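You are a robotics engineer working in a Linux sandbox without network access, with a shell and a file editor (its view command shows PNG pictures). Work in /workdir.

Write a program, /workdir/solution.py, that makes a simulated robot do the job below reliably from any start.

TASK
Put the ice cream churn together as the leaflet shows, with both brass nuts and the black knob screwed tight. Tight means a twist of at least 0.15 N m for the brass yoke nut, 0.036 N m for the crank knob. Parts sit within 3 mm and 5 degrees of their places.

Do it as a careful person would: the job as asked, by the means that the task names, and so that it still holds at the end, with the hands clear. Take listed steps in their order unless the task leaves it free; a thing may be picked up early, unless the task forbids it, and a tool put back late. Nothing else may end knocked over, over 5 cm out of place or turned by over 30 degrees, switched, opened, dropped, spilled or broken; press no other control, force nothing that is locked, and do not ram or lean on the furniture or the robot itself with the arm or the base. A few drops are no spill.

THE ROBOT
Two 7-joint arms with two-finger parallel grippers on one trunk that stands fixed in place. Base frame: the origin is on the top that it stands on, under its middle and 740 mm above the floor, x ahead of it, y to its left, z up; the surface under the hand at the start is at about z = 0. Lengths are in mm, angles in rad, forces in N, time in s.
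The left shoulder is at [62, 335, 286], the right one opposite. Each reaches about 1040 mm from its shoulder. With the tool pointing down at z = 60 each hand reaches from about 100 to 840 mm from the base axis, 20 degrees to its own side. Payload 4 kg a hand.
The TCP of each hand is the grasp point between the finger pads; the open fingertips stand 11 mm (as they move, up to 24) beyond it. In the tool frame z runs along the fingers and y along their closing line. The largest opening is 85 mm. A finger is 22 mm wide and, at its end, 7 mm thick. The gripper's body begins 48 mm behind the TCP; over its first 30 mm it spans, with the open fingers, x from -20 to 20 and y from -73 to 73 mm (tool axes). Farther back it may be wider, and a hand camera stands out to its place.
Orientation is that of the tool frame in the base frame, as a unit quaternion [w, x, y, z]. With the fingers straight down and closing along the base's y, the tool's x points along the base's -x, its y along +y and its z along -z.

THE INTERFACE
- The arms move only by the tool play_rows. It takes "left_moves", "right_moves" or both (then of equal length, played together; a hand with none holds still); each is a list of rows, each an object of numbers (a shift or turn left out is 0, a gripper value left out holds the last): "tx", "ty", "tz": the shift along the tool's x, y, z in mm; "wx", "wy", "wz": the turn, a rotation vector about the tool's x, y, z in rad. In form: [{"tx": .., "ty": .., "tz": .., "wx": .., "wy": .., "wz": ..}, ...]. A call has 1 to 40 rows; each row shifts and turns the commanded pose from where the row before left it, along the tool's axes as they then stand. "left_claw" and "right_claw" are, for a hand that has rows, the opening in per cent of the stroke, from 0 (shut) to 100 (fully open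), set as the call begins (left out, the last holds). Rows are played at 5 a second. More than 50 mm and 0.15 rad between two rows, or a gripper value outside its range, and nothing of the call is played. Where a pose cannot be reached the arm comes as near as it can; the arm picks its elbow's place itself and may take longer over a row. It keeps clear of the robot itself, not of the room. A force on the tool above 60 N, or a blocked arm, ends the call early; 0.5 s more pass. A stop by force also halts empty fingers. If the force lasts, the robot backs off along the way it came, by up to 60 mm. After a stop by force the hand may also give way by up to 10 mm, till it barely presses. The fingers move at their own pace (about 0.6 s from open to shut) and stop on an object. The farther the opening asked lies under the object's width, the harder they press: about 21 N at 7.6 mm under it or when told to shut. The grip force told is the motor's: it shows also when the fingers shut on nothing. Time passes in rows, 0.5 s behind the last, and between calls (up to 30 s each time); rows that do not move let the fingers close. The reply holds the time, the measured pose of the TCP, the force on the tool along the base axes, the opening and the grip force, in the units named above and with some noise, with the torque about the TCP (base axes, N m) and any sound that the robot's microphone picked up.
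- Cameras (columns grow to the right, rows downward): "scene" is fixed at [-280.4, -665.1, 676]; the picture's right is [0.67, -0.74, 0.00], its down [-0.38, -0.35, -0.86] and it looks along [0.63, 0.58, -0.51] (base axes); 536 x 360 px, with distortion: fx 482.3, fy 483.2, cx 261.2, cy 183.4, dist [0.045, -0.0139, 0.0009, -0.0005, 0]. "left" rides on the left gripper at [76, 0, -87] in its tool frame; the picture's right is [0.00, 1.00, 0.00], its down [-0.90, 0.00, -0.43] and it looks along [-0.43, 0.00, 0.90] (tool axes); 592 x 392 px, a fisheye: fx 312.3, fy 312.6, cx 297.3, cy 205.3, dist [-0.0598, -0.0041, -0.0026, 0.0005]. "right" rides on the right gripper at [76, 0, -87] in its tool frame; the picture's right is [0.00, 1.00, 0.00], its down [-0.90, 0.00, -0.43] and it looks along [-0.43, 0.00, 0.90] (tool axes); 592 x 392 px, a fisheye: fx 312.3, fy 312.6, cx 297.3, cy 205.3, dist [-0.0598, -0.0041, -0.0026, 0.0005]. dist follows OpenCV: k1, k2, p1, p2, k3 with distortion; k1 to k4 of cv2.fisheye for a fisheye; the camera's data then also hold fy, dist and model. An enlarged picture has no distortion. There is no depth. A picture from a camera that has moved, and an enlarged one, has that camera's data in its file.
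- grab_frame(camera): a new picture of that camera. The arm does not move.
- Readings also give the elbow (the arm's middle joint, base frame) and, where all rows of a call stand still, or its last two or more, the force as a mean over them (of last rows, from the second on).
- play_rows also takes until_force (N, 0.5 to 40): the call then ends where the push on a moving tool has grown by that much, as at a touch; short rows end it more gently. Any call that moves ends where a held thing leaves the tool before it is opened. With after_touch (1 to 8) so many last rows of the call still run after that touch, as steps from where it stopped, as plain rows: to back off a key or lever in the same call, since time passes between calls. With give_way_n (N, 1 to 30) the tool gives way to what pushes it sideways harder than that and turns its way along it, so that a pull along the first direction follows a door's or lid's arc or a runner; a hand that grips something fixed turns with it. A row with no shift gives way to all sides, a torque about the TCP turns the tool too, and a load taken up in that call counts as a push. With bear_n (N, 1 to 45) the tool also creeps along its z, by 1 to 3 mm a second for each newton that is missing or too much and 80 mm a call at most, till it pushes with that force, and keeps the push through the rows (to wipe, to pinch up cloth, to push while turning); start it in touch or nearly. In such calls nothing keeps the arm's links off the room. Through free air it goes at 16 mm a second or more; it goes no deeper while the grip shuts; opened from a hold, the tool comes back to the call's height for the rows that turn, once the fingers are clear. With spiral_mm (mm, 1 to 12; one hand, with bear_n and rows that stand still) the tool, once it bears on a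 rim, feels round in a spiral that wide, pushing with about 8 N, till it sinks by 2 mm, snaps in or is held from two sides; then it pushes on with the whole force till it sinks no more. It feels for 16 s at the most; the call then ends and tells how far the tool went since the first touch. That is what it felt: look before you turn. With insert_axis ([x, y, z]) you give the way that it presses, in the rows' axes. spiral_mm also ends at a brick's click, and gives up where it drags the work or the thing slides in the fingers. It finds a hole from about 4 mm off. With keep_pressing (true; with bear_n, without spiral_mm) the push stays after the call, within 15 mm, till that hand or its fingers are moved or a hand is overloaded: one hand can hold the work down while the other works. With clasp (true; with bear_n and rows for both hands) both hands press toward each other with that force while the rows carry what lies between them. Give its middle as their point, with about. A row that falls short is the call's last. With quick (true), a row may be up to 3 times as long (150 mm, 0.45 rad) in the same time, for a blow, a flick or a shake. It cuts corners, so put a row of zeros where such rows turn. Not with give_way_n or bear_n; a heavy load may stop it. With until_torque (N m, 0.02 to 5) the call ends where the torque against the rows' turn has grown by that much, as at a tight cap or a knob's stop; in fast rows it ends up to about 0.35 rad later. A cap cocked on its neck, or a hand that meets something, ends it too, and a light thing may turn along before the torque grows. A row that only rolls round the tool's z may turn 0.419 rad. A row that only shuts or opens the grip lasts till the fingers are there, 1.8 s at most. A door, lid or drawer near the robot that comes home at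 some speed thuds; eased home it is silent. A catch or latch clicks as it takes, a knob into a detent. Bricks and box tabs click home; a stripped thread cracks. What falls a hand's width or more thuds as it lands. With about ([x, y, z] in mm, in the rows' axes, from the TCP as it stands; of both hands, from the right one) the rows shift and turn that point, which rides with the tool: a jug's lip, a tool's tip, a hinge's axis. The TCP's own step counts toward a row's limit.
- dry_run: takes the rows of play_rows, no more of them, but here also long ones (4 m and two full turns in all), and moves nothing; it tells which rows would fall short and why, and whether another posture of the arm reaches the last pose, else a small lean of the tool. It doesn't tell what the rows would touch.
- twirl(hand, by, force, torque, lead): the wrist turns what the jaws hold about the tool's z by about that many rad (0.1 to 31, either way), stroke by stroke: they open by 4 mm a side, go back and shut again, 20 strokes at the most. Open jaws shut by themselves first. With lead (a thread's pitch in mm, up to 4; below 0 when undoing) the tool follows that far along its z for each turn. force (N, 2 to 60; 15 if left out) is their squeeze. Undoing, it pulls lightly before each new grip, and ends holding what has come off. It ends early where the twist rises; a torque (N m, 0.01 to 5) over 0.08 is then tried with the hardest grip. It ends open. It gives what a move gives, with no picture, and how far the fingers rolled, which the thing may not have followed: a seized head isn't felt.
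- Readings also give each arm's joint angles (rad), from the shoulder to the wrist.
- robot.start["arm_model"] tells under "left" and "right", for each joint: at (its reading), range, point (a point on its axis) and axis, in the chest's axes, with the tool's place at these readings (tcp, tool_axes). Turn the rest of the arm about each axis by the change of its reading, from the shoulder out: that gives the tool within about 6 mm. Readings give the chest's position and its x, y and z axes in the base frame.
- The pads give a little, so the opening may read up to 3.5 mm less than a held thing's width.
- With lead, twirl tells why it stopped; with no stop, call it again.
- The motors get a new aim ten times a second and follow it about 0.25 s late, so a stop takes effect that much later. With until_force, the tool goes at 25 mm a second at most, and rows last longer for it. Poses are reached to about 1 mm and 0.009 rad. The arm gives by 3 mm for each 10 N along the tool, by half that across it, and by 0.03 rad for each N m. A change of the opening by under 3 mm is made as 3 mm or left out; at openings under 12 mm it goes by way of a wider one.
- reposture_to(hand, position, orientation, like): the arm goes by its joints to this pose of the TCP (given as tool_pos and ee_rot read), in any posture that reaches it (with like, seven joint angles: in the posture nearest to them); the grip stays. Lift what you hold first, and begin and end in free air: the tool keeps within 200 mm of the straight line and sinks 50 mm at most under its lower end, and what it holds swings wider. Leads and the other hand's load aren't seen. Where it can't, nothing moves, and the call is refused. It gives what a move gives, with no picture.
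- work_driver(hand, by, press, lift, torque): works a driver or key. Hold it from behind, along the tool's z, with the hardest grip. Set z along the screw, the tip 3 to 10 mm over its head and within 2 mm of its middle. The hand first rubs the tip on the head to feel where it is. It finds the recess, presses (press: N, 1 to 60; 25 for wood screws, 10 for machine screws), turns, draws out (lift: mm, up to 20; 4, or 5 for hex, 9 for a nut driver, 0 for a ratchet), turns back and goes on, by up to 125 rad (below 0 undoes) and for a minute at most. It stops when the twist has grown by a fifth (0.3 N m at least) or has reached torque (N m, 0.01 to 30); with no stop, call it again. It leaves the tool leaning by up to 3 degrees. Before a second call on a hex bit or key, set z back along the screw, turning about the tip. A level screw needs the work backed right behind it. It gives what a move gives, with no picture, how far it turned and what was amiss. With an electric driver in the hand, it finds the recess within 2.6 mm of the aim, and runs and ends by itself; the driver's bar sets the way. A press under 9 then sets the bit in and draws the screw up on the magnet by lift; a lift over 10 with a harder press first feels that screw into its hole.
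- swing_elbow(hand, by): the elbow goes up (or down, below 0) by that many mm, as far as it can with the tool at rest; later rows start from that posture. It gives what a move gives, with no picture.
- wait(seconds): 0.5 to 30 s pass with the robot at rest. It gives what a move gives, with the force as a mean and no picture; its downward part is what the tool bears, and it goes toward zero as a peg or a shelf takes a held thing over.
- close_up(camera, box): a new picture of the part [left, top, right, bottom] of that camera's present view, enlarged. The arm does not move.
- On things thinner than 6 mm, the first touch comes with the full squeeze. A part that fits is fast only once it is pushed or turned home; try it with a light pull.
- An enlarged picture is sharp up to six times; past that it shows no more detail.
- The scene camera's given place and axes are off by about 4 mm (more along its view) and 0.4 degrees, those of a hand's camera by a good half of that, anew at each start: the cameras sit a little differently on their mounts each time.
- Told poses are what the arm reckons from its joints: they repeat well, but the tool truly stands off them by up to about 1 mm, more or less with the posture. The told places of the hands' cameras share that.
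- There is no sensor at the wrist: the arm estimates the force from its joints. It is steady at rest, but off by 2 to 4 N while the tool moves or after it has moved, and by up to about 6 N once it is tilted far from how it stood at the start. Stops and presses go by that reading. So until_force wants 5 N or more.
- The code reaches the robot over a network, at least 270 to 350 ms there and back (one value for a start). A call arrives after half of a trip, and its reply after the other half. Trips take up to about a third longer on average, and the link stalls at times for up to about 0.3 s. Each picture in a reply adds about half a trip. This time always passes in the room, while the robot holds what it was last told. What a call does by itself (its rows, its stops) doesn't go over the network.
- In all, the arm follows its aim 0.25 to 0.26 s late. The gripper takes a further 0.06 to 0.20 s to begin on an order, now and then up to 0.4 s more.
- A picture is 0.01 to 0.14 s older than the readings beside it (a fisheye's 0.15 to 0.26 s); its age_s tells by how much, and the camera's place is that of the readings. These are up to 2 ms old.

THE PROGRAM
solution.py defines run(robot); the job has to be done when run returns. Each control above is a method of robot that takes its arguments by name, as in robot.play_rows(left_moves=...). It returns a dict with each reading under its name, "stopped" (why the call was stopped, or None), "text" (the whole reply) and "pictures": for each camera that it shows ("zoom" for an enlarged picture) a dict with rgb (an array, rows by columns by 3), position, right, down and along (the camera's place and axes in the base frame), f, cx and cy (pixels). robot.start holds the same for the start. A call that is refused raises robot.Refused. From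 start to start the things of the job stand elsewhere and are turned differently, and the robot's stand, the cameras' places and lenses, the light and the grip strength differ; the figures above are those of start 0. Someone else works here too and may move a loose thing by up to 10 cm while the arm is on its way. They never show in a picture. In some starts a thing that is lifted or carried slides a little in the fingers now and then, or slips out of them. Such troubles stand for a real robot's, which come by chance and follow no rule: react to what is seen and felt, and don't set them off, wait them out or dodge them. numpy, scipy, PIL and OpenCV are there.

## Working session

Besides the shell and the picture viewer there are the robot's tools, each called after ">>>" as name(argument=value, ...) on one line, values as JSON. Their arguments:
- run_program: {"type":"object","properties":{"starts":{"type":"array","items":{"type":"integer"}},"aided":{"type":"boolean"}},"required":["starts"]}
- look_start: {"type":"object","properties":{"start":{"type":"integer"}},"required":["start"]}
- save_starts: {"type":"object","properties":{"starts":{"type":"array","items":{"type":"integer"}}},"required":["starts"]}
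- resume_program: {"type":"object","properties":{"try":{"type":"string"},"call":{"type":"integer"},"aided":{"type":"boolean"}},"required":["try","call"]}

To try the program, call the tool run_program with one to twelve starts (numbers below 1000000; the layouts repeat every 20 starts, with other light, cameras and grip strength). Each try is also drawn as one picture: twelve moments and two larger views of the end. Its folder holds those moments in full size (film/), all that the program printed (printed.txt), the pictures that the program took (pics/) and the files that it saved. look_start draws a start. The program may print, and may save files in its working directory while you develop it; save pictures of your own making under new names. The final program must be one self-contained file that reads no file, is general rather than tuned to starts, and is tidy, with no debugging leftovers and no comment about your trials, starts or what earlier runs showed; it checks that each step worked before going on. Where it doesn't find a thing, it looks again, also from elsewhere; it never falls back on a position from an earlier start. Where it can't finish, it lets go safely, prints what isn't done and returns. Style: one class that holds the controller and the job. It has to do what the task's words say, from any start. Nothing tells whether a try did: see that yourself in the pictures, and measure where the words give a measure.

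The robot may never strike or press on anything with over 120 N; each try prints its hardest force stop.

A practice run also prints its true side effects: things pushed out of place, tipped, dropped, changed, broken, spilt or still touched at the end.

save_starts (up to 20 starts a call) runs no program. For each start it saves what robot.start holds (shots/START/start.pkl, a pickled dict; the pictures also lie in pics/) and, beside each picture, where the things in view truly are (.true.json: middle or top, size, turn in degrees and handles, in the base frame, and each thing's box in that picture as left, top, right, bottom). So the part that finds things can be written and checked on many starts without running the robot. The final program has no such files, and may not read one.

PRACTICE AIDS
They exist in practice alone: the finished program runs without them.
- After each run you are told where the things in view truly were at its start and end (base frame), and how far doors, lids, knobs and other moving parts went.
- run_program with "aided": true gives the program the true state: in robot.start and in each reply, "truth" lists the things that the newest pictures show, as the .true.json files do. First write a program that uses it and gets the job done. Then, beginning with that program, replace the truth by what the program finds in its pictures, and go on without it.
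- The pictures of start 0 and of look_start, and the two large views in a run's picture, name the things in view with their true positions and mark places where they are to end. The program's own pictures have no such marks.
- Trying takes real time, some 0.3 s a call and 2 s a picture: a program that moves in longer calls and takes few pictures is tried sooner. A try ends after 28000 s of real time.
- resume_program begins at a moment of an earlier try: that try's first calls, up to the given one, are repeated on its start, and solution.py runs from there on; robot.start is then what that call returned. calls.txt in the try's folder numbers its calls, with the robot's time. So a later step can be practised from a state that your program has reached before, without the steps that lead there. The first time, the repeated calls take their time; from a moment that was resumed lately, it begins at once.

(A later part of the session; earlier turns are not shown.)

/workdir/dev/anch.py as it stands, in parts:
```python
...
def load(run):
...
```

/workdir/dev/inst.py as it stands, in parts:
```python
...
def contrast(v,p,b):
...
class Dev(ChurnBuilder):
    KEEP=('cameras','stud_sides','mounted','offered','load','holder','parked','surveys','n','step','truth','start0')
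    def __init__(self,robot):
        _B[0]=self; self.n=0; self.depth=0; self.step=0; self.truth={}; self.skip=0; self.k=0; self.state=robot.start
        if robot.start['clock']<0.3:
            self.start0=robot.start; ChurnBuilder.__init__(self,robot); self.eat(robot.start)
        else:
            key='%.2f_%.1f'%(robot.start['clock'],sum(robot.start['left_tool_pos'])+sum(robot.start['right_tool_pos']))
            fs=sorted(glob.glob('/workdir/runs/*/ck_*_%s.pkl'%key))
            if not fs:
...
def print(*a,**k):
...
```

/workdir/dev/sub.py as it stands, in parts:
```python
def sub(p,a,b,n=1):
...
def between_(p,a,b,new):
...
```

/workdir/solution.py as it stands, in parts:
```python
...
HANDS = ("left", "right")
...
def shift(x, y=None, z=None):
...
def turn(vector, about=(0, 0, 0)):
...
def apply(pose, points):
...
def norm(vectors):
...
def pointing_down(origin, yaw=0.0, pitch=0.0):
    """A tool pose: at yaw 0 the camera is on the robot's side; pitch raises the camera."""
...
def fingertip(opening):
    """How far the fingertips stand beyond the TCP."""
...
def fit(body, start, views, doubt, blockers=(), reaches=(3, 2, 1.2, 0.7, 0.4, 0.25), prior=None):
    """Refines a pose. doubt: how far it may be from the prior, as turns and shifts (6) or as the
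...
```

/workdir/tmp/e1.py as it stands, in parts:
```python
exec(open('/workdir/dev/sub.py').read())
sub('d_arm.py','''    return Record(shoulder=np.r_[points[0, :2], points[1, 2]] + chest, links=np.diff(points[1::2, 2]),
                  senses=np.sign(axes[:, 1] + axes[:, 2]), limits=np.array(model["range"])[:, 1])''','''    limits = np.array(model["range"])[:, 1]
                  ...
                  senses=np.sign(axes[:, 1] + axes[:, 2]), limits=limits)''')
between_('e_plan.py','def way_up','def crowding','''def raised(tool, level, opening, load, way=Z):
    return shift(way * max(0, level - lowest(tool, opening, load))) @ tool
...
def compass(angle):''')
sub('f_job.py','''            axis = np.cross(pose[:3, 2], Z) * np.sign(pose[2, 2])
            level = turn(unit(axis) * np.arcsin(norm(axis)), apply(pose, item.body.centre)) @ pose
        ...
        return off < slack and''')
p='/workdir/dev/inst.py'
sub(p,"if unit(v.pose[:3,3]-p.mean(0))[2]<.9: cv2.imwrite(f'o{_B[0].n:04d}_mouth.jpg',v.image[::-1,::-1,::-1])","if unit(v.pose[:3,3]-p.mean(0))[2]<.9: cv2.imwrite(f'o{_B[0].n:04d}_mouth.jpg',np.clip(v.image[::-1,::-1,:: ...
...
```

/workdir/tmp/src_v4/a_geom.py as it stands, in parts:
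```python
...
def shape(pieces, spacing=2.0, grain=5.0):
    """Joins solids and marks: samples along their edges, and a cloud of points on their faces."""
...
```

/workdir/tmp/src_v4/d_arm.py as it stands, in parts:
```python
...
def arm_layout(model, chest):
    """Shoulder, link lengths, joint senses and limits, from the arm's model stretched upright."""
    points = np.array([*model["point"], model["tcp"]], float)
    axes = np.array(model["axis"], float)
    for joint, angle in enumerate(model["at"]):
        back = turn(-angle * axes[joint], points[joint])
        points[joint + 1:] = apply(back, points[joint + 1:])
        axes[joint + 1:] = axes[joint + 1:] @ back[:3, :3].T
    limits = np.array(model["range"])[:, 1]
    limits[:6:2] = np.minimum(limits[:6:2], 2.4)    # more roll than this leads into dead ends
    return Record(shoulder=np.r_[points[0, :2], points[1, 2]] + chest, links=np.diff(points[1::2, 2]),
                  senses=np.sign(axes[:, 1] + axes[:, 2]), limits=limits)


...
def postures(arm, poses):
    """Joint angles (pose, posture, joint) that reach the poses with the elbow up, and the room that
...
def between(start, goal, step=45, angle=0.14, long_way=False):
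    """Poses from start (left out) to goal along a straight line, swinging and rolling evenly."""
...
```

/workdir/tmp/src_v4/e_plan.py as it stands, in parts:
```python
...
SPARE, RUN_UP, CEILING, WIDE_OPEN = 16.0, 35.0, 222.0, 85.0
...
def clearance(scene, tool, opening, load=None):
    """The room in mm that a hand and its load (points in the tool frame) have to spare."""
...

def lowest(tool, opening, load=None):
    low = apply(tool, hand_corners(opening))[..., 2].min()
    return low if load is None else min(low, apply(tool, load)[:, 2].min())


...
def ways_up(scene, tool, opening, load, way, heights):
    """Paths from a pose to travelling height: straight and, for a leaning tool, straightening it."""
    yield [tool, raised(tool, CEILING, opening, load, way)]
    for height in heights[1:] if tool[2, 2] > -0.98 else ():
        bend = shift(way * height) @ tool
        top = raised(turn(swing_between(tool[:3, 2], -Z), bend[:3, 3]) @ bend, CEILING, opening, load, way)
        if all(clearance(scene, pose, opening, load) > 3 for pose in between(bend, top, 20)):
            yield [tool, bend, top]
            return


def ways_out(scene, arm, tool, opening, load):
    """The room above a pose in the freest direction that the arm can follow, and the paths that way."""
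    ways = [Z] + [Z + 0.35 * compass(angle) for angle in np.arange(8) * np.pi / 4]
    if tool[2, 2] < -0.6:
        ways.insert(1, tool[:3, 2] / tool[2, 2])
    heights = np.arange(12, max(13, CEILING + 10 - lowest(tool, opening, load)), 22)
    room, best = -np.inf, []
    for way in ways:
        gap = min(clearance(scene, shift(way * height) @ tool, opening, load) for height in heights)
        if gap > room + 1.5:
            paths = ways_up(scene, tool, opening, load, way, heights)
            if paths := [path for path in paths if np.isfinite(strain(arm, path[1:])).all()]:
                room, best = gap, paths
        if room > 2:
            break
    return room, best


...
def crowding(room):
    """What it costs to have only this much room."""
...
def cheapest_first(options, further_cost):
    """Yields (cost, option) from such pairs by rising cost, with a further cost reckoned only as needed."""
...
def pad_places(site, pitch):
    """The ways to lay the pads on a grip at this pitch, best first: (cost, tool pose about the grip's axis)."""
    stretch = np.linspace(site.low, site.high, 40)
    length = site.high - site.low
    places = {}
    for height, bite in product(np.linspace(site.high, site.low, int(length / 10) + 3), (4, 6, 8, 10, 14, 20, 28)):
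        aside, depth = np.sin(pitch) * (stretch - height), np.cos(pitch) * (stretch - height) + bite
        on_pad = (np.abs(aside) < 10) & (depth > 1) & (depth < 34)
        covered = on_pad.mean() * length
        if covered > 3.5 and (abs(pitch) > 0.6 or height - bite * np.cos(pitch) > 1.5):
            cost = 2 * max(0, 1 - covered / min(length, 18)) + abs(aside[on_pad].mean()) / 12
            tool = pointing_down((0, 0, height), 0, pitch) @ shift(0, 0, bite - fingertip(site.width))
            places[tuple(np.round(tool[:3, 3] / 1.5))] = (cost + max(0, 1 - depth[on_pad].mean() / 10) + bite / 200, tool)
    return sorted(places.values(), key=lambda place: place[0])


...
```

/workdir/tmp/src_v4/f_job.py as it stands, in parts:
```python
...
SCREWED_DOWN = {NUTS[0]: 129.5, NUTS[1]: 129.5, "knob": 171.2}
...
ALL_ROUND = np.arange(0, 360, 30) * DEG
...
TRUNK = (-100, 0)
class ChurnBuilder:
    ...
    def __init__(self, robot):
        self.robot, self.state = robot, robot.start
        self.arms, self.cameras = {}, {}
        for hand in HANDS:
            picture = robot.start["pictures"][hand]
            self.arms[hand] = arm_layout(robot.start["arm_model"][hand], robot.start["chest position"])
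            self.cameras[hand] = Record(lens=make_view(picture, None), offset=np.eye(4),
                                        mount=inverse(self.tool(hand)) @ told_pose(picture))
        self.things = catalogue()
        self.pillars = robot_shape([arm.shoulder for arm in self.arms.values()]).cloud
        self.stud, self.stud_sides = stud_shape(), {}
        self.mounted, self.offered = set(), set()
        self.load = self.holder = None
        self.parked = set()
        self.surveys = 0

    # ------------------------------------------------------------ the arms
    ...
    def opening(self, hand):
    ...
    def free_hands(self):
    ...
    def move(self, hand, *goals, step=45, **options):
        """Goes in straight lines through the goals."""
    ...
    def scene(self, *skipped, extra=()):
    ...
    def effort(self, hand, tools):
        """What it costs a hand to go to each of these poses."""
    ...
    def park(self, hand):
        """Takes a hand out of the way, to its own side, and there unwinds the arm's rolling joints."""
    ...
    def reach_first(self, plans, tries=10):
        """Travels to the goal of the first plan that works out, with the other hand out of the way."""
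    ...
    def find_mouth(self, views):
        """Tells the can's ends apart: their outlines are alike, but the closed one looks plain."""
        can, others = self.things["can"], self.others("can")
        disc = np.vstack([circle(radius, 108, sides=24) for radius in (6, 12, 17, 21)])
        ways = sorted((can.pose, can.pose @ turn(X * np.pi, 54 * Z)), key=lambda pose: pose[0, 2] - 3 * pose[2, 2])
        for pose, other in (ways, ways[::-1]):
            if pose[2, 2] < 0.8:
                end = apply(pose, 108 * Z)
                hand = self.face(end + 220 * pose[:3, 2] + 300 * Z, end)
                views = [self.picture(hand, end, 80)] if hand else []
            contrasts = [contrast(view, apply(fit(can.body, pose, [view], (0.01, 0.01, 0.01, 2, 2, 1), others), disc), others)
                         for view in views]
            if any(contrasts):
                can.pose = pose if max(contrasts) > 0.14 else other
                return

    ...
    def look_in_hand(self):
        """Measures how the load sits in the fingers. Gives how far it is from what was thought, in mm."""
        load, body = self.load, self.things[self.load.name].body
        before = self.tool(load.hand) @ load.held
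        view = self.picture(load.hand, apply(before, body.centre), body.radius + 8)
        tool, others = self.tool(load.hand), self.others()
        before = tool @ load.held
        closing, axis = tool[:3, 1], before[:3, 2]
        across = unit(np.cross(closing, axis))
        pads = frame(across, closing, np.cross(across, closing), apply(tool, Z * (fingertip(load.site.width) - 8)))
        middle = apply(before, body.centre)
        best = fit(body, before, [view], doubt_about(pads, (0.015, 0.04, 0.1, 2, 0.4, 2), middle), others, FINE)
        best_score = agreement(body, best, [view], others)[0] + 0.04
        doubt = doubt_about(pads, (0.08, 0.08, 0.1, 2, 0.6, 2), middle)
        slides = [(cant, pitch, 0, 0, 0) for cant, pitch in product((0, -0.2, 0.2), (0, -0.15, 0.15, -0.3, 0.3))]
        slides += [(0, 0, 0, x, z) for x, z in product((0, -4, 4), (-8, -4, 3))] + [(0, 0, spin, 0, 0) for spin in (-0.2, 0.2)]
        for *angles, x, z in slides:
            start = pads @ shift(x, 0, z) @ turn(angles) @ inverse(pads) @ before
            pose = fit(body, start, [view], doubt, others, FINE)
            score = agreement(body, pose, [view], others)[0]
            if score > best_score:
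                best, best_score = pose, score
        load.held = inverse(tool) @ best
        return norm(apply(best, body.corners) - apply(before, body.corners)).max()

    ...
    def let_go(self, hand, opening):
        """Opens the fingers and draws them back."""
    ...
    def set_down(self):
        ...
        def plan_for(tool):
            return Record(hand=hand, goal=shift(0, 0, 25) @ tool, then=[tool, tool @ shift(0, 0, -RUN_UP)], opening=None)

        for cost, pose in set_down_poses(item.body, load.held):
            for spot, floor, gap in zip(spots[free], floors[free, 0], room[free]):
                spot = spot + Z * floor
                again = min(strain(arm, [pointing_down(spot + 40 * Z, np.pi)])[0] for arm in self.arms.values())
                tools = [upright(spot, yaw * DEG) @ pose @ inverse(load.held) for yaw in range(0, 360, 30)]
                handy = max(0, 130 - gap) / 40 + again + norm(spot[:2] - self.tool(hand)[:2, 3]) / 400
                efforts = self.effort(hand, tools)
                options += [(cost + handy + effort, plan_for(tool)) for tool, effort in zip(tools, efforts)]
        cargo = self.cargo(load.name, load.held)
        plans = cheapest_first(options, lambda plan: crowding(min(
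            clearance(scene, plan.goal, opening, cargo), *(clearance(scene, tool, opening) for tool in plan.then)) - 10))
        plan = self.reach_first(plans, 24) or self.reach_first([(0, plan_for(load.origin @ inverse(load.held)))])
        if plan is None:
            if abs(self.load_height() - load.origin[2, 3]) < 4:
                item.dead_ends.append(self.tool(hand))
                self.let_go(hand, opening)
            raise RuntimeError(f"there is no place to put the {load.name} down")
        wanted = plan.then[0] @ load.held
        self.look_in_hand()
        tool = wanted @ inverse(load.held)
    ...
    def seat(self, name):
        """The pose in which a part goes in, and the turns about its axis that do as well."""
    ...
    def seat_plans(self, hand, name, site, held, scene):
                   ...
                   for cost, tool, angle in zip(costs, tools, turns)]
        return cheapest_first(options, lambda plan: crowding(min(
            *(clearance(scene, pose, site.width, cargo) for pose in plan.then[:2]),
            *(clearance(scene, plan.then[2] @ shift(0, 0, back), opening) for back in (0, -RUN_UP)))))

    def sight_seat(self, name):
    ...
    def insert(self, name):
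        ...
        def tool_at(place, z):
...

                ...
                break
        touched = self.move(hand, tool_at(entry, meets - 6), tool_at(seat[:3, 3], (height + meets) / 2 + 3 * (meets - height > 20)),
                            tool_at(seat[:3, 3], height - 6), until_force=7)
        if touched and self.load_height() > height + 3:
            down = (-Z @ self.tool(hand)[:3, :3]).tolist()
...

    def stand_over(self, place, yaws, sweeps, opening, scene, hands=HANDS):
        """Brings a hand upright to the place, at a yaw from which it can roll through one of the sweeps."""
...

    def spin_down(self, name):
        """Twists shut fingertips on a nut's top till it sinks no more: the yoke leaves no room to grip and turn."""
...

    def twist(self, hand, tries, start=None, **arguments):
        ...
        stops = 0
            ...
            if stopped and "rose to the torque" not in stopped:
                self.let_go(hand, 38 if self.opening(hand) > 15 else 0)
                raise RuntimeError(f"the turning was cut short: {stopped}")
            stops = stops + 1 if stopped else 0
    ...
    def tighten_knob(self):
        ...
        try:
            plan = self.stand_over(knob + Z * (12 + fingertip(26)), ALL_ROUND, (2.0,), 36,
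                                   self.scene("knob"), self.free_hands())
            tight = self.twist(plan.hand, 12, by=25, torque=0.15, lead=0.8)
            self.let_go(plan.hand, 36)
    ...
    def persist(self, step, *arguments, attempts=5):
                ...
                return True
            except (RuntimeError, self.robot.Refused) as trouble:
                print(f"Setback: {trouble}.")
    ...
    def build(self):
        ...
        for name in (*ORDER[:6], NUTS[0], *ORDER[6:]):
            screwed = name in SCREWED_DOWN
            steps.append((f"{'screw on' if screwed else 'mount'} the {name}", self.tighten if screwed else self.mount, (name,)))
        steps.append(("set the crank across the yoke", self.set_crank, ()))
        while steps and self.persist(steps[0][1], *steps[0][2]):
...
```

```bash
cd /workdir; cat > tmp/ed.py <<'EOF'
exec(open('/workdir/dev/sub.py').read())
F='f_job.py'; E='e_plan.py'
sub(E,'''            tool = pointing_down((0, 0, height), 0, pitch) @ shift(0, 0, bite - fingertip(site.width))
            places[tuple(np.round(tool[:3, 3] / 1.5))] = (cost + max(0, 1 - depth[on_pad].mean() / 10) + bite / 200, tool)
''','''            cost += max(0, 1 - depth[on_pad].mean() / 10) + bite / 200
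            tool = pointing_down((0, 0, height), 0, pitch) @ shift(0, 0, bite - fingertip(site.width))
            places[tuple(np.round(tool[:3, 3] / 1.5))] = cost, tool
''')
sub(F,'''            contrasts = [contrast(view, apply(fit(can.body, pose, [view], (0.01, 0.01, 0.01, 2, 2, 1), others), disc), others)
                         for view in views]
''','''            seen = [fit(can.body, pose, [view], (0.01, 0.01, 0.01, 2, 2, 1), others) for view in views]
            contrasts = [contrast(view, apply(where, disc), others) for view, where in zip(views, seen)]
''')
sub(F,'''        slides += [(0, 0, 0, x, z) for x, z in product((0, -4, 4), (-8, -4, 3))] + [(0, 0, spin, 0, 0) for spin in (-0.2, 0.2)]
''','''        slides += [(0, 0, 0, x, z) for x, z in product((0, -4, 4), (-8, -4, 3))]
        slides += [(0, 0, spin, 0, 0) for spin in (-0.2, 0.2)]
''')
sub(F,'''            return Record(hand=hand, goal=shift(0, 0, 25) @ tool, then=[tool, tool @ shift(0, 0, -RUN_UP)], opening=None)
''','''            leaving = tool @ shift(0, 0, -RUN_UP)
            return Record(hand=hand, goal=shift(0, 0, 25) @ tool, then=[tool, leaving], opening=None)
''')
sub(F,'''        plans = cheapest_first(options, lambda plan: crowding(min(
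            clearance(scene, plan.goal, opening, cargo), *(clearance(scene, tool, opening) for tool in plan.then)) - 10))
''','''        plans = cheapest_first(options, lambda plan: crowding(min(
            clearance(scene, plan.goal, opening, cargo), least_room(scene, plan.then, opening)) - 10))
''')
sub(E,'''def lowest(''','''def least_room(scene, tools, opening, load=None):
    return min(clearance(scene, tool, opening, load) for tool in tools)


def lowest(''')
sub(E,'''        if all(clearance(scene, pose, opening, load) > 3 for pose in between(bend, top, 20)):''',
'''        if least_room(scene, between(bend, top, 20), opening, load) > 3:''')
sub(E,'''        gap = min(clearance(scene, shift(way * height) @ tool, opening, load) for height in heights)''',
'''        gap = least_room(scene, [shift(way * height) @ tool for height in heights], opening, load)''')
sub(F,'''            *(clearance(scene, pose, site.width, cargo) for pose in plan.then[:2]),
            *(clearance(scene, plan.then[2] @ shift(0, 0, back), opening) for back in (0, -RUN_UP)))))
''','''            least_room(scene, plan.then[:2], site.width, cargo),
            least_room(scene, [plan.then[2], plan.then[2] @ shift(0, 0, -RUN_UP)], opening))))
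''')
sub(F,'''        return cheapest_first(options, lambda plan: crowding(
            min(clearance(scene, tool, 0) for tool in (plan.goal, *plan.then))))
''','''        return cheapest_first(options, lambda plan: crowding(least_room(scene, [plan.goal, *plan.then], 0)))
''')
sub(F,'''        touched = self.move(hand, tool_at(entry, meets - 6), tool_at(seat[:3, 3], (height + meets) / 2 + 3 * (meets - height > 20)),
                            tool_at(seat[:3, 3], height - 6), until_force=7)
''','''        halfway = (height + meets) / 2 + 3 * (meets - height > 20)
        way_in = tool_at(entry, meets - 6), tool_at(seat[:3, 3], halfway), tool_at(seat[:3, 3], height - 6)
        touched = self.move(hand, *way_in, until_force=7)
''')
sub(F,'''            screwed = name in SCREWED_DOWN
            steps.append((f"{'screw on' if screwed else 'mount'} the {name}", self.tighten if screwed else self.mount, (name,)))
''','''            verb, step = ("tighten", self.tighten) if name in SCREWED_DOWN else ("mount", self.mount)
            steps.append((f"{verb} the {name}", step, (name,)))
''')
between_(F,'''    def stand_over(''','''    def spin_down(''','''    def turning_plans(self, place, yaws, sweeps, opening, scene, hands):
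        """Ways to stand a hand upright at the place, at a yaw from which it can roll through one of the sweeps."""
        options = []
        for hand, yaw, (rank, sweep) in product(hands, yaws, enumerate(sweeps)):
            tool = pointing_down(place, yaw)
            arc = [tool @ turn(Z * angle) for angle in np.linspace(0, sweep, int(abs(sweep) / 0.6) + 2)[1:]]
            joints, room = postures(self.arms[hand], [tool, *arc])
            smooth = np.abs(np.diff(joints, axis=0)).max((0, 2)) < 3
            cramped = max(0, 0.45 - (room.min(0) * smooth).max())
            singular = max(0, 0.5 - np.abs(joints[0, :, 1]).min())    # upper arm nearly upright
            cost = self.effort(hand, [tool])[0] + 4 * cramped + 10 * singular + 2 * (rank + self.mishaps[hand])
            options.append((cost, Record(hand=hand, goal=tool, then=arc, opening=opening, sweep=sweep)))
        return cheapest_first(options, lambda plan: crowding(least_room(scene, [plan.goal, *plan.then], opening)))

    def stand_over(self, place, yaws, sweeps, opening, scene):
        """Brings a free hand to where it can turn a part, with its elbow well clear of the trunk."""
        for _ in range(3):
            plan = self.reach_first(self.turning_plans(place, yaws, sweeps, opening, scene, self.free_hands()), 16)
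            if plan is None:
                break
            if norm(np.subtract(self.state[plan.hand + "_elbow"][:2], TRUNK)) > 180:
                return plan
            self.mishaps[plan.hand] += 1
            self.park(plan.hand)
        raise RuntimeError("no hand has room to turn there")

''')
sub(F,'''            plan = self.stand_over(knob + Z * (12 + fingertip(26)), ALL_ROUND, (2.0,), 36,
                                   self.scene("knob"), self.free_hands())
''','''            plan = self.stand_over(knob + Z * (12 + fingertip(26)), ALL_ROUND, (2.0,), 36, self.scene("knob"))
''')
sub(F,'''                self.let_go(hand, 38 if self.opening(hand) > 15 else 0)
''','''                self.mishaps[hand] += 1
                self.let_go(hand, 38 if self.opening(hand) > 15 else 0)
''')
sub(F,'''        self.parked = set()
        self.surveys = 0
''','''        self.parked, self.mishaps = set(), dict.fromkeys(HANDS, 0)
        self.surveys = 0
''')
sub(F,'''            except (RuntimeError, self.robot.Refused) as trouble:''','''            except (RuntimeError, ValueError, self.robot.Refused) as trouble:''')
sub('d_arm.py','''    # more roll than this leads into dead ends''','''    # keeps the rolling joints off their ends''')
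sub('/workdir/dev/inst.py',"'surveys','n',","'surveys','mishaps','n',")
EOF
python3 tmp/ed.py; dev/build.sh; awk 'length>120 {print FILENAME":"FNR": "length}' src/*.py; cp solution.py tmp/clean_v5.py; cp -r src tmp/src_v5
```

```text
1865 solution.py
```

>>> run_program(starts=[100,102,104,105,107,113])

```text
start 100: the program ran to its end; ended at 3467 s after 1597 calls; force stops 0; side effects: none; picture: runs/041_start100/film.png
truly, at the start (base frame, mm): ice cream pail middle [293.0, -42.0, 72.0], turned 21.0 degrees; cream can middle [333.0, 259.0, 63.0], turned 179.0 degrees; ice cream dasher middle [355.0, 164.0, 92.0], turned -110.0 degrees; can cover middle [249.0, 254.0, 21.0], turned -36.0 degrees; churn yoke middle [396.0, -364.0, 23.0], turned 142.0 degrees; ice cream crank middle [446.0, -227.0, 12.0], turned -88.0 degrees; brass yoke nut middle [252.0, 160.0, 18.0], turned 9.0 degrees; brass yoke nut middle [250.0, -184.0, 18.0], turned 35.0 degrees; crank knob middle [237.0, -264.0, 24.0], turned -94.0 degrees; right churn board middle [296.0, -279.0, 5.0], turned -94.0 degrees; churn leaflet middle [565.0, -40.0, 133.0], turned -90.0 degrees; left churn board middle [311.0, 203.0, 5.0], turned -91.0 degrees
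truly, at the end (base frame, mm): ice cream pail middle [296.0, -41.0, 72.0], turned 17.0 degrees; cream can middle [297.0, -41.0, 68.0], turned 178.0 degrees; ice cream dasher middle [296.0, -41.0, 101.0], turned -117.0 degrees; can cover middle [297.0, -41.0, 128.0], turned -36.0 degrees; churn yoke middle [296.0, -41.0, 142.0], turned -163.0 degrees; ice cream crank middle [446.0, -227.0, 12.0], turned -88.0 degrees; brass yoke nut middle [380.0, -16.0, 139.0], turned 171.0 degrees; brass yoke nut middle [212.0, -66.0, 138.0], turned -81.0 degrees; crank knob middle [237.0, -264.0, 24.0], turned -94.0 degrees; small yellow t-shirt middle [433.0, 429.0, 38.0], its own corners (two of the hem, then the upper outer ends) [[433.0, 418.0, 27.0], [447.0, 436.0, 5.0], [374.0, 452.0, 5.0], [515.0, 470.0, 7.0]], the middle of its top edge [440.0, 491.0, 5.0], 18% lying open; ironing basket middle [430.0, 437.0, 23.0], turned 0.0 degrees
Done: find the parts.
Done: mount the can.
Done: mount the dasher.
Done: mount the cover.
Done: mount the yoke.
Done: tighten the first nut.
Setback: the second nut slipped out of the fingers.
Setback: the second nut does not come tight.
Setback: the second nut does not come tight.
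Setback: the second nut does not come tight.
Setback: the second nut does not come tight.
Not done: tighten the second nut; tighten the first nut; mount the crank; tighten the knob; set the crank across the yoke.

start 102: the program ran to its end; ended at 3204 s after 1732 calls; force stops 0; side effects: none; picture: runs/041_start102/film.png
truly, at the start (base frame, mm): ice cream pail middle [248.0, 109.0, 72.0], turned -30.0 degrees; cream can middle [352.0, 421.0, 63.0], turned -28.0 degrees; ice cream dasher middle [315.0, 295.0, 92.0], turned -90.0 degrees; can cover middle [218.0, 405.0, 21.0], turned -80.0 degrees; churn yoke middle [304.0, -191.0, 27.0], turned 173.0 degrees; ice cream crank middle [316.0, -91.0, 30.0], turned -18.0 degrees; brass yoke nut middle [172.0, 300.0, 18.0], turned -83.0 degrees; brass yoke nut middle [240.0, -102.0, 18.0], turned -4.0 degrees; crank knob middle [163.0, -124.0, 24.0], turned 28.0 degrees; churn leaflet middle [489.0, 96.0, 133.0], turned -90.0 degrees; small yellow t-shirt middle [383.0, 580.0, 38.0], its own corners (two of the hem, then the upper outer ends) [[383.0, 568.0, 27.0], [397.0, 586.0, 5.0], [324.0, 602.0, 5.0], [465.0, 620.0, 7.0]], the middle of its top edge [390.0, 641.0, 5.0], 18% lying open; ironing basket middle [380.0, 587.0, 23.0], turned 0.0 degrees; right churn board middle [255.0, -125.0, 5.0], turned -90.0 degrees; left churn board middle [255.0, 345.0, 5.0], turned -90.0 degrees
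truly, at the end (base frame, mm): ice cream pail middle [248.0, 109.0, 72.0], turned -30.0 degrees; cream can middle [248.0, 109.0, 68.0], turned -28.0 degrees; ice cream dasher middle [248.0, 109.0, 101.0], turned -92.0 degrees; can cover middle [249.0, 109.0, 128.0], turned -89.0 degrees; churn yoke middle [248.0, 108.0, 142.0], turned 150.0 degrees; ice cream crank middle [420.0, -320.0, 12.0], turned -85.0 degrees; brass yoke nut middle [172.0, 153.0, 138.0], turned -106.0 degrees; brass yoke nut middle [324.0, 64.0, 138.0], turned 46.0 degrees; crank knob middle [163.0, -124.0, 24.0], turned 28.0 degrees; small yellow t-shirt middle [383.0, 580.0, 38.0], its own corners (two of the hem, then the upper outer ends) [[383.0, 568.0, 27.0], [397.0, 586.0, 5.0], [324.0, 602.0, 5.0], [465.0, 620.0, 7.0]], the middle of its top edge [390.0, 641.0, 5.0], 18% lying open; ironing basket middle [380.0, 587.0, 23.0], turned 0.0 degrees
Done: find the parts.
Done: mount the can.
Done: mount the dasher.
Done: mount the cover.
Done: mount the yoke.
Setback: the first nut slipped out of the fingers.
Done: tighten the first nut.
Done: tighten the second nut.
Done: tighten the first nut.
Setback: the crank slipped out of the fingers.
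Setback: the crank slipped out of the fingers.
Setback: the crank does not stay in its place.
Setback: the crank slipped out of the fingers.
Setback: the crank does not stay in its place.
Not done: mount the crank; tighten the knob; set the crank across the yoke.

start 104: the program ran to its end; ended at 2226 s after 1050 calls; force stops 0; side effects: none; picture: runs/041_start104/film.png
truly, at the start (base frame, mm): ice cream pail middle [258.0, 95.0, 72.0], turned 167.0 degrees; cream can middle [386.0, 436.0, 63.0], turned -73.0 degrees; ice cream dasher middle [335.0, 260.0, 92.0], turned 38.0 degrees; can cover middle [245.0, 410.0, 21.0], turned 113.0 degrees; churn yoke middle [329.0, -223.0, 27.0], turned -176.0 degrees; ice cream crank middle [389.0, -56.0, 30.0], turned 0.0 degrees; brass yoke nut middle [224.0, 261.0, 18.0], turned -107.0 degrees; brass yoke nut middle [218.0, -84.0, 18.0], turned -35.0 degrees; crank knob middle [310.0, -53.0, 24.0], turned 107.0 degrees; churn leaflet middle [567.0, 183.0, 133.0], turned -90.0 degrees; left churn board middle [305.0, 345.0, 5.0], turned -90.0 degrees; small yellow t-shirt middle [433.0, 580.0, 38.0], its own corners (two of the hem, then the upper outer ends) [[433.0, 568.0, 27.0], [447.0, 586.0, 5.0], [374.0, 602.0, 5.0], [515.0, 620.0, 7.0]], the middle of its top edge [440.0, 641.0, 5.0], 18% lying open; ironing basket middle [430.0, 587.0, 23.0], turned 0.0 degrees; right churn board middle [305.0, -125.0, 5.0], turned -90.0 degrees
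truly, at the end (base frame, mm): ice cream pail middle [258.0, 95.0, 72.0], turned 166.0 degrees; cream can middle [258.0, 96.0, 68.0], turned -71.0 degrees; ice cream dasher middle [258.0, 94.0, 102.0], turned -113.0 degrees; can cover middle [258.0, 95.0, 128.0], turned 102.0 degrees; churn yoke middle [258.0, 95.0, 142.0], turned 166.0 degrees; ice cream crank middle [251.0, 68.0, 180.0], turned -104.0 degrees; brass yoke nut middle [172.0, 116.0, 138.0], turned -140.0 degrees; brass yoke nut middle [343.0, 74.0, 138.0], turned 14.0 degrees; crank knob middle [258.0, 94.0, 186.0], turned 114.0 degrees; small yellow t-shirt middle [433.0, 580.0, 38.0], its own corners (two of the hem, then the upper outer ends) [[433.0, 568.0, 27.0], [447.0, 586.0, 5.0], [374.0, 602.0, 5.0], [515.0, 620.0, 7.0]], the middle of its top edge [440.0, 641.0, 5.0], 18% lying open; ironing basket middle [430.0, 587.0, 23.0], turned 0.0 degrees
Done: find the parts.
Done: mount the can.
Done: mount the dasher.
Done: mount the cover.
Done: mount the yoke.
Done: tighten the first nut.
Setback: the second nut is no longer where it was.
Done: tighten the second nut.
Done: tighten the first nut.
Done: mount the crank.
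Done: tighten the knob.
Done: set the crank across the yoke.
The churn is put together.

start 105: the program ran to its end; ended at 2173 s after 1024 calls; force stops 0; side effects: none; picture: runs/041_start105/film.png
truly, at the start (base frame, mm): ice cream pail middle [305.0, 63.0, 72.0], turned 91.0 degrees; cream can middle [460.0, 370.0, 63.0], turned -22.0 degrees; ice cream dasher middle [467.0, 262.0, 92.0], turned 97.0 degrees; can cover middle [300.0, 319.0, 21.0], turned -169.0 degrees; churn yoke middle [357.0, -235.0, 27.0], turned 0.0 degrees; ice cream crank middle [458.0, -157.0, 30.0], turned 88.0 degrees; brass yoke nut middle [294.0, 254.0, 18.0], turned -10.0 degrees; brass yoke nut middle [365.0, -78.0, 18.0], turned 53.0 degrees; crank knob middle [267.0, -86.0, 24.0], turned 55.0 degrees; left churn board middle [368.0, 292.0, 5.0], turned -93.0 degrees; churn leaflet middle [615.0, 60.0, 133.0], turned -90.0 degrees; small yellow t-shirt middle [483.0, 530.0, 38.0], its own corners (two of the hem, then the upper outer ends) [[483.0, 518.0, 27.0], [497.0, 536.0, 5.0], [424.0, 552.0, 5.0], [565.0, 570.0, 7.0]], the middle of its top edge [490.0, 591.0, 5.0], 18% lying open; right churn board middle [355.0, -175.0, 5.0], turned -90.0 degrees; ironing basket middle [480.0, 537.0, 23.0], turned 0.0 degrees
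truly, at the end (base frame, mm): ice cream pail middle [305.0, 62.0, 72.0], turned 91.0 degrees; cream can middle [305.0, 62.0, 68.0], turned -19.0 degrees; ice cream dasher middle [304.0, 62.0, 102.0], turned -8.0 degrees; can cover middle [305.0, 62.0, 128.0], turned -167.0 degrees; churn yoke middle [305.0, 62.0, 142.0], turned -89.0 degrees; ice cream crank middle [331.0, 62.0, 180.0], turned -1.0 degrees; brass yoke nut middle [303.0, 150.0, 138.0], turned -114.0 degrees; brass yoke nut middle [306.0, -26.0, 138.0], turned 17.0 degrees; crank knob middle [304.0, 62.0, 186.0], turned 79.0 degrees; small yellow t-shirt middle [483.0, 530.0, 38.0], its own corners (two of the hem, then the upper outer ends) [[483.0, 518.0, 27.0], [497.0, 536.0, 5.0], [424.0, 552.0, 5.0], [565.0, 570.0, 7.0]], the middle of its top edge [490.0, 591.0, 5.0], 18% lying open; ironing basket middle [480.0, 537.0, 23.0], turned 0.0 degrees
Done: find the parts.
Done: mount the can.
Done: mount the dasher.
Done: mount the cover.
Done: mount the yoke.
Done: tighten the first nut.
Done: tighten the second nut.
Done: tighten the first nut.
Done: mount the crank.
Done: tighten the knob.
Done: set the crank across the yoke.
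The churn is put together.

start 107: the program ran to its end; ended at 1913 s after 1027 calls; force stops 0; side effects: none; picture: runs/041_start107/film.png
truly, at the start (base frame, mm): ice cream pail middle [366.0, 52.0, 72.0], turned -178.0 degrees; cream can middle [409.0, 375.0, 63.0], turned -153.0 degrees; ice cream dasher middle [380.0, 252.0, 92.0], turned 144.0 degrees; can cover middle [232.0, 357.0, 17.0], turned -23.0 degrees; churn yoke middle [401.0, -272.0, 23.0], turned 160.0 degrees; ice cream crank middle [464.0, -150.0, 30.0], turned 168.0 degrees; brass yoke nut middle [268.0, 236.0, 18.0], turned 159.0 degrees; brass yoke nut middle [376.0, -182.0, 18.0], turned -131.0 degrees; crank knob middle [313.0, -91.0, 24.0], turned -7.0 degrees; left churn board middle [357.0, 299.0, 5.0], turned -96.0 degrees; right churn board middle [355.0, -175.0, 5.0], turned -90.0 degrees; churn leaflet middle [615.0, 60.0, 133.0], turned -90.0 degrees; small yellow t-shirt middle [483.0, 529.0, 38.0], its own corners (two of the hem, then the upper outer ends) [[483.0, 518.0, 27.0], [497.0, 536.0, 5.0], [424.0, 552.0, 5.0], [565.0, 570.0, 7.0]], the middle of its top edge [490.0, 591.0, 5.0], 18% lying open
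truly, at the end (base frame, mm): ice cream pail middle [366.0, 52.0, 72.0], turned -179.0 degrees; cream can middle [366.0, 51.0, 68.0], turned -151.0 degrees; ice cream dasher middle [366.0, 52.0, 101.0], turned 142.0 degrees; can cover middle [366.0, 51.0, 128.0], turned 4.0 degrees; churn yoke middle [367.0, 52.0, 142.0], turned -179.0 degrees; ice cream crank middle [504.0, -154.0, 10.0], turned -16.0 degrees; brass yoke nut middle [278.0, 49.0, 138.0], turned 165.0 degrees; brass yoke nut middle [454.0, 54.0, 138.0], turned 111.0 degrees; crank knob middle [313.0, -91.0, 24.0], turned -6.0 degrees; small yellow t-shirt middle [483.0, 529.0, 38.0], its own corners (two of the hem, then the upper outer ends) [[483.0, 518.0, 27.0], [497.0, 536.0, 5.0], [424.0, 552.0, 5.0], [565.0, 570.0, 7.0]], the middle of its top edge [490.0, 591.0, 5.0], 18% lying open; ironing basket middle [480.0, 537.0, 23.0], turned 0.0 degrees
Done: find the parts.
Done: mount the can.
Done: mount the dasher.
Done: mount the cover.
Done: mount the yoke.
Done: tighten the first nut.
Done: tighten the second nut.
Done: tighten the first nut.
Setback: the crank slipped out of the fingers.
Setback: no hand can get at the crank.
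Setback: no hand can get at the crank.
Setback: no hand can get at the crank.
Setback: no hand can get at the crank.
Not done: mount the crank; tighten the knob; set the crank across the yoke.

start 113: the program ran to its end; ended at 2400 s after 1167 calls; force stops 0; side effects: none; picture: runs/041_start113/film.png
truly, at the start (base frame, mm): ice cream pail middle [273.0, 49.0, 72.0], turned 9.0 degrees; cream can middle [308.0, 294.0, 63.0], turned 36.0 degrees; ice cream dasher middle [376.0, 97.0, 25.0], turned -176.0 degrees; can cover middle [192.0, 362.0, 21.0], turned -169.0 degrees; churn yoke middle [315.0, -262.0, 23.0], turned -80.0 degrees; ice cream crank middle [340.0, -74.0, 30.0], turned -2.0 degrees; brass yoke nut middle [205.0, 288.0, 18.0], turned 86.0 degrees; brass yoke nut middle [244.0, -94.0, 18.0], turned 116.0 degrees; crank knob middle [188.0, -161.0, 24.0], turned 39.0 degrees; churn leaflet middle [522.0, 59.0, 133.0], turned -90.0 degrees; right churn board middle [262.0, -167.0, 5.0], turned -84.0 degrees; left churn board middle [262.0, 299.0, 5.0], turned -87.0 degrees; small yellow t-shirt middle [383.0, 530.0, 38.0], its own corners (two of the hem, then the upper outer ends) [[383.0, 518.0, 27.0], [397.0, 536.0, 5.0], [324.0, 552.0, 5.0], [465.0, 570.0, 7.0]], the middle of its top edge [390.0, 591.0, 5.0], 18% lying open
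truly, at the end (base frame, mm): ice cream pail middle [273.0, 49.0, 72.0], turned 8.0 degrees; cream can middle [273.0, 50.0, 68.0], turned 31.0 degrees; ice cream dasher middle [272.0, 50.0, 102.0], turned 94.0 degrees; can cover middle [272.0, 50.0, 128.0], turned -171.0 degrees; churn yoke middle [273.0, 50.0, 142.0], turned 8.0 degrees; ice cream crank middle [268.0, 76.0, 180.0], turned 98.0 degrees; brass yoke nut middle [360.0, 61.0, 138.0], turned 95.0 degrees; brass yoke nut middle [186.0, 36.0, 138.0], turned 16.0 degrees; crank knob middle [272.0, 50.0, 186.0], turned -77.0 degrees; small yellow t-shirt middle [383.0, 530.0, 38.0], its own corners (two of the hem, then the upper outer ends) [[383.0, 518.0, 27.0], [397.0, 536.0, 5.0], [324.0, 552.0, 5.0], [465.0, 570.0, 7.0]], the middle of its top edge [390.0, 591.0, 5.0], 18% lying open; ironing basket middle [380.0, 537.0, 23.0], turned 0.0 degrees
Done: find the parts.
Done: mount the can.
Setback: the dasher did not go home.
Done: mount the dasher.
Done: mount the cover.
Done: mount the yoke.
Done: tighten the first nut.
Done: tighten the second nut.
Done: tighten the first nut.
Done: mount the crank.
Done: tighten the knob.
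Done: set the crank across the yoke.
The churn is put together.
```

```bash
cd /workdir; ls runs/041_start107 runs/041_start107/film; tail -5 runs/041_start107/calls.txt
```

```text
runs/041_start107:
calls.txt
film
film.png
pics
printed.txt
solution.py

runs/041_start107/film:
00_0s.png
01_49s.png
02_101s.png
03_160s.png
04_287s.png
05_448s.png
06_620s.png
07_826s.png
08_1026s.png
09_1270s.png
10_1570s.png
11_1913s.png
1023 1903.3 s close_up
1024 1903.9 s close_up
1025 1906.0 s dry_run
1026 1910.8 s play_rows
1027 1912.6 s play_rows
```

View /workdir/runs/041_start107/film.png

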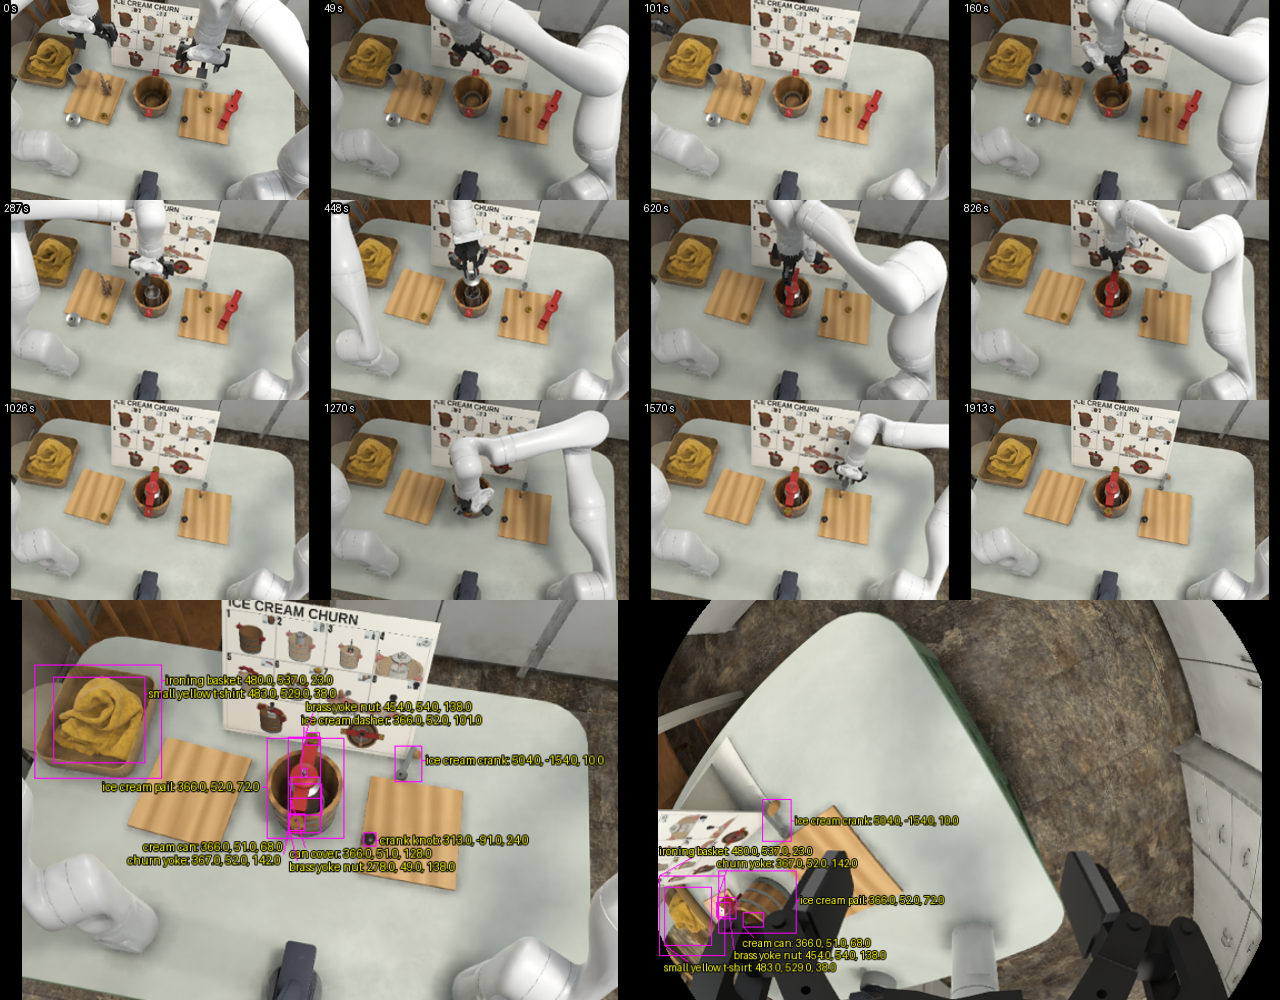

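```bash
cd /workdir; cat > dev/last.py <<'EOF'
import sys,glob,os,cv2,numpy as np
# usage: last.py run firstcall lastcall [every]  -> tmp/last.png
d='/workdir/runs/'+sys.argv[1]
calls=[l.split() for l in open(d+'/calls.txt')]
cu=[int(c[0]) for c in calls if c[-1]=='close_up']
pics=sorted(glob.glob(d+'/pics/*_zoom.png'),key=lambda p:int(os.path.basename(p).split('_')[0]))
sel=[(k,p) for k,p in zip(cu,pics) if int(sys.argv[2])<=k<=int(sys.argv[3])][::int(sys.argv[4]) if len(sys.argv)>4 else 1]
S=int(os.environ.get('S',300)); N=int(os.environ.get('N',4)); ims=[]
for k,p in sel[:24]:
    im=cv2.imread(p)[::-1,::-1]; s=S/max(im.shape[:2]); im=cv2.resize(im,None,fx=s,fy=s,interpolation=cv2.INTER_AREA)
    im=cv2.copyMakeBorder(im,0,S-im.shape[0],0,S-im.shape[1],0); cv2.putText(im,str(k),(4,16),0,.55,(0,0,255),2); ims.append(im)
while len(ims)%N: ims.append(ims[0]*0)
cv2.imwrite('/workdir/tmp/last.png',np.vstack([np.hstack(ims[i:i+N]) for i in range(0,len(ims),N)])); print([k for k,_ in sel])
EOF
S=380 N=3 python3 dev/last.py 041_start107 1005 1030
```

```text
[1011, 1012, 1017, 1018, 1023, 1024]
```

View /workdir/tmp/last.png

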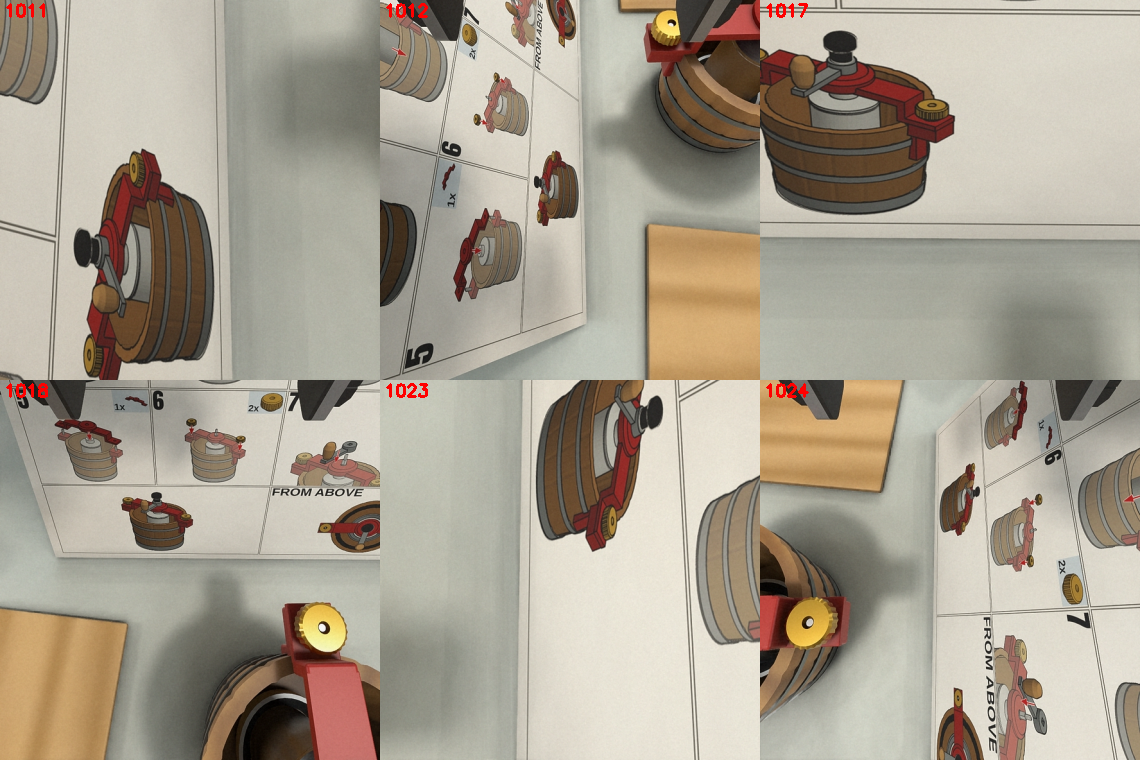

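```bash
cd /workdir; cat > dev/seq.py <<'EOF'
import sys,glob,os,json,numpy as np
d='/workdir/runs/'+sys.argv[1]
calls=[l.split() for l in open(d+'/calls.txt')]
cu=[int(c[0]) for c in calls if c[-1]=='close_up']
pics=sorted(glob.glob(d+'/pics/*_zoom.json'),key=lambda p:int(os.path.basename(p).split('_')[0]))
out=[]
for k,p in zip(cu,pics):
    if int(sys.argv[2])<=k<=int(sys.argv[3]):
        j=json.load(open(p)); 
        if j['position'][2]<float(sys.argv[4]): out.append('%d(%d,%d,%d)'%(k,*j['position']))
print(' '.join(out))
EOF
python3 dev/seq.py 041_start102 780 1800 335; awk '$4=="twirl"{printf "%s ",$1}' runs/041_start102/calls.txt
```

```text
928(362,-109,156) 1022(297,-119,107) 1124(472,355,138) 1134(359,292,129) 1164(375,288,127) 1174(357,300,129) 1204(235,288,178) 1214(212,285,167) 1244(234,288,178) 1254(213,284,167) 1284(235,288,178) 1294(211,287,167) 1324(233,288,178) 1334(211,286,167) 1364(233,289,178) 1374(212,285,168) 1404(233,288,178) 1414(211,286,167) 1444(234,289,178) 1545(230,265,178) 1555(211,285,167) 1585(235,289,178) 1595(212,285,167) 1625(233,288,177) 1635(211,285,168) 1668(330,298,158) 1678(492,-303,137) 1713(354,-313,155) 1723(342,-356,140)
634 636 827 829 880 882 
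```

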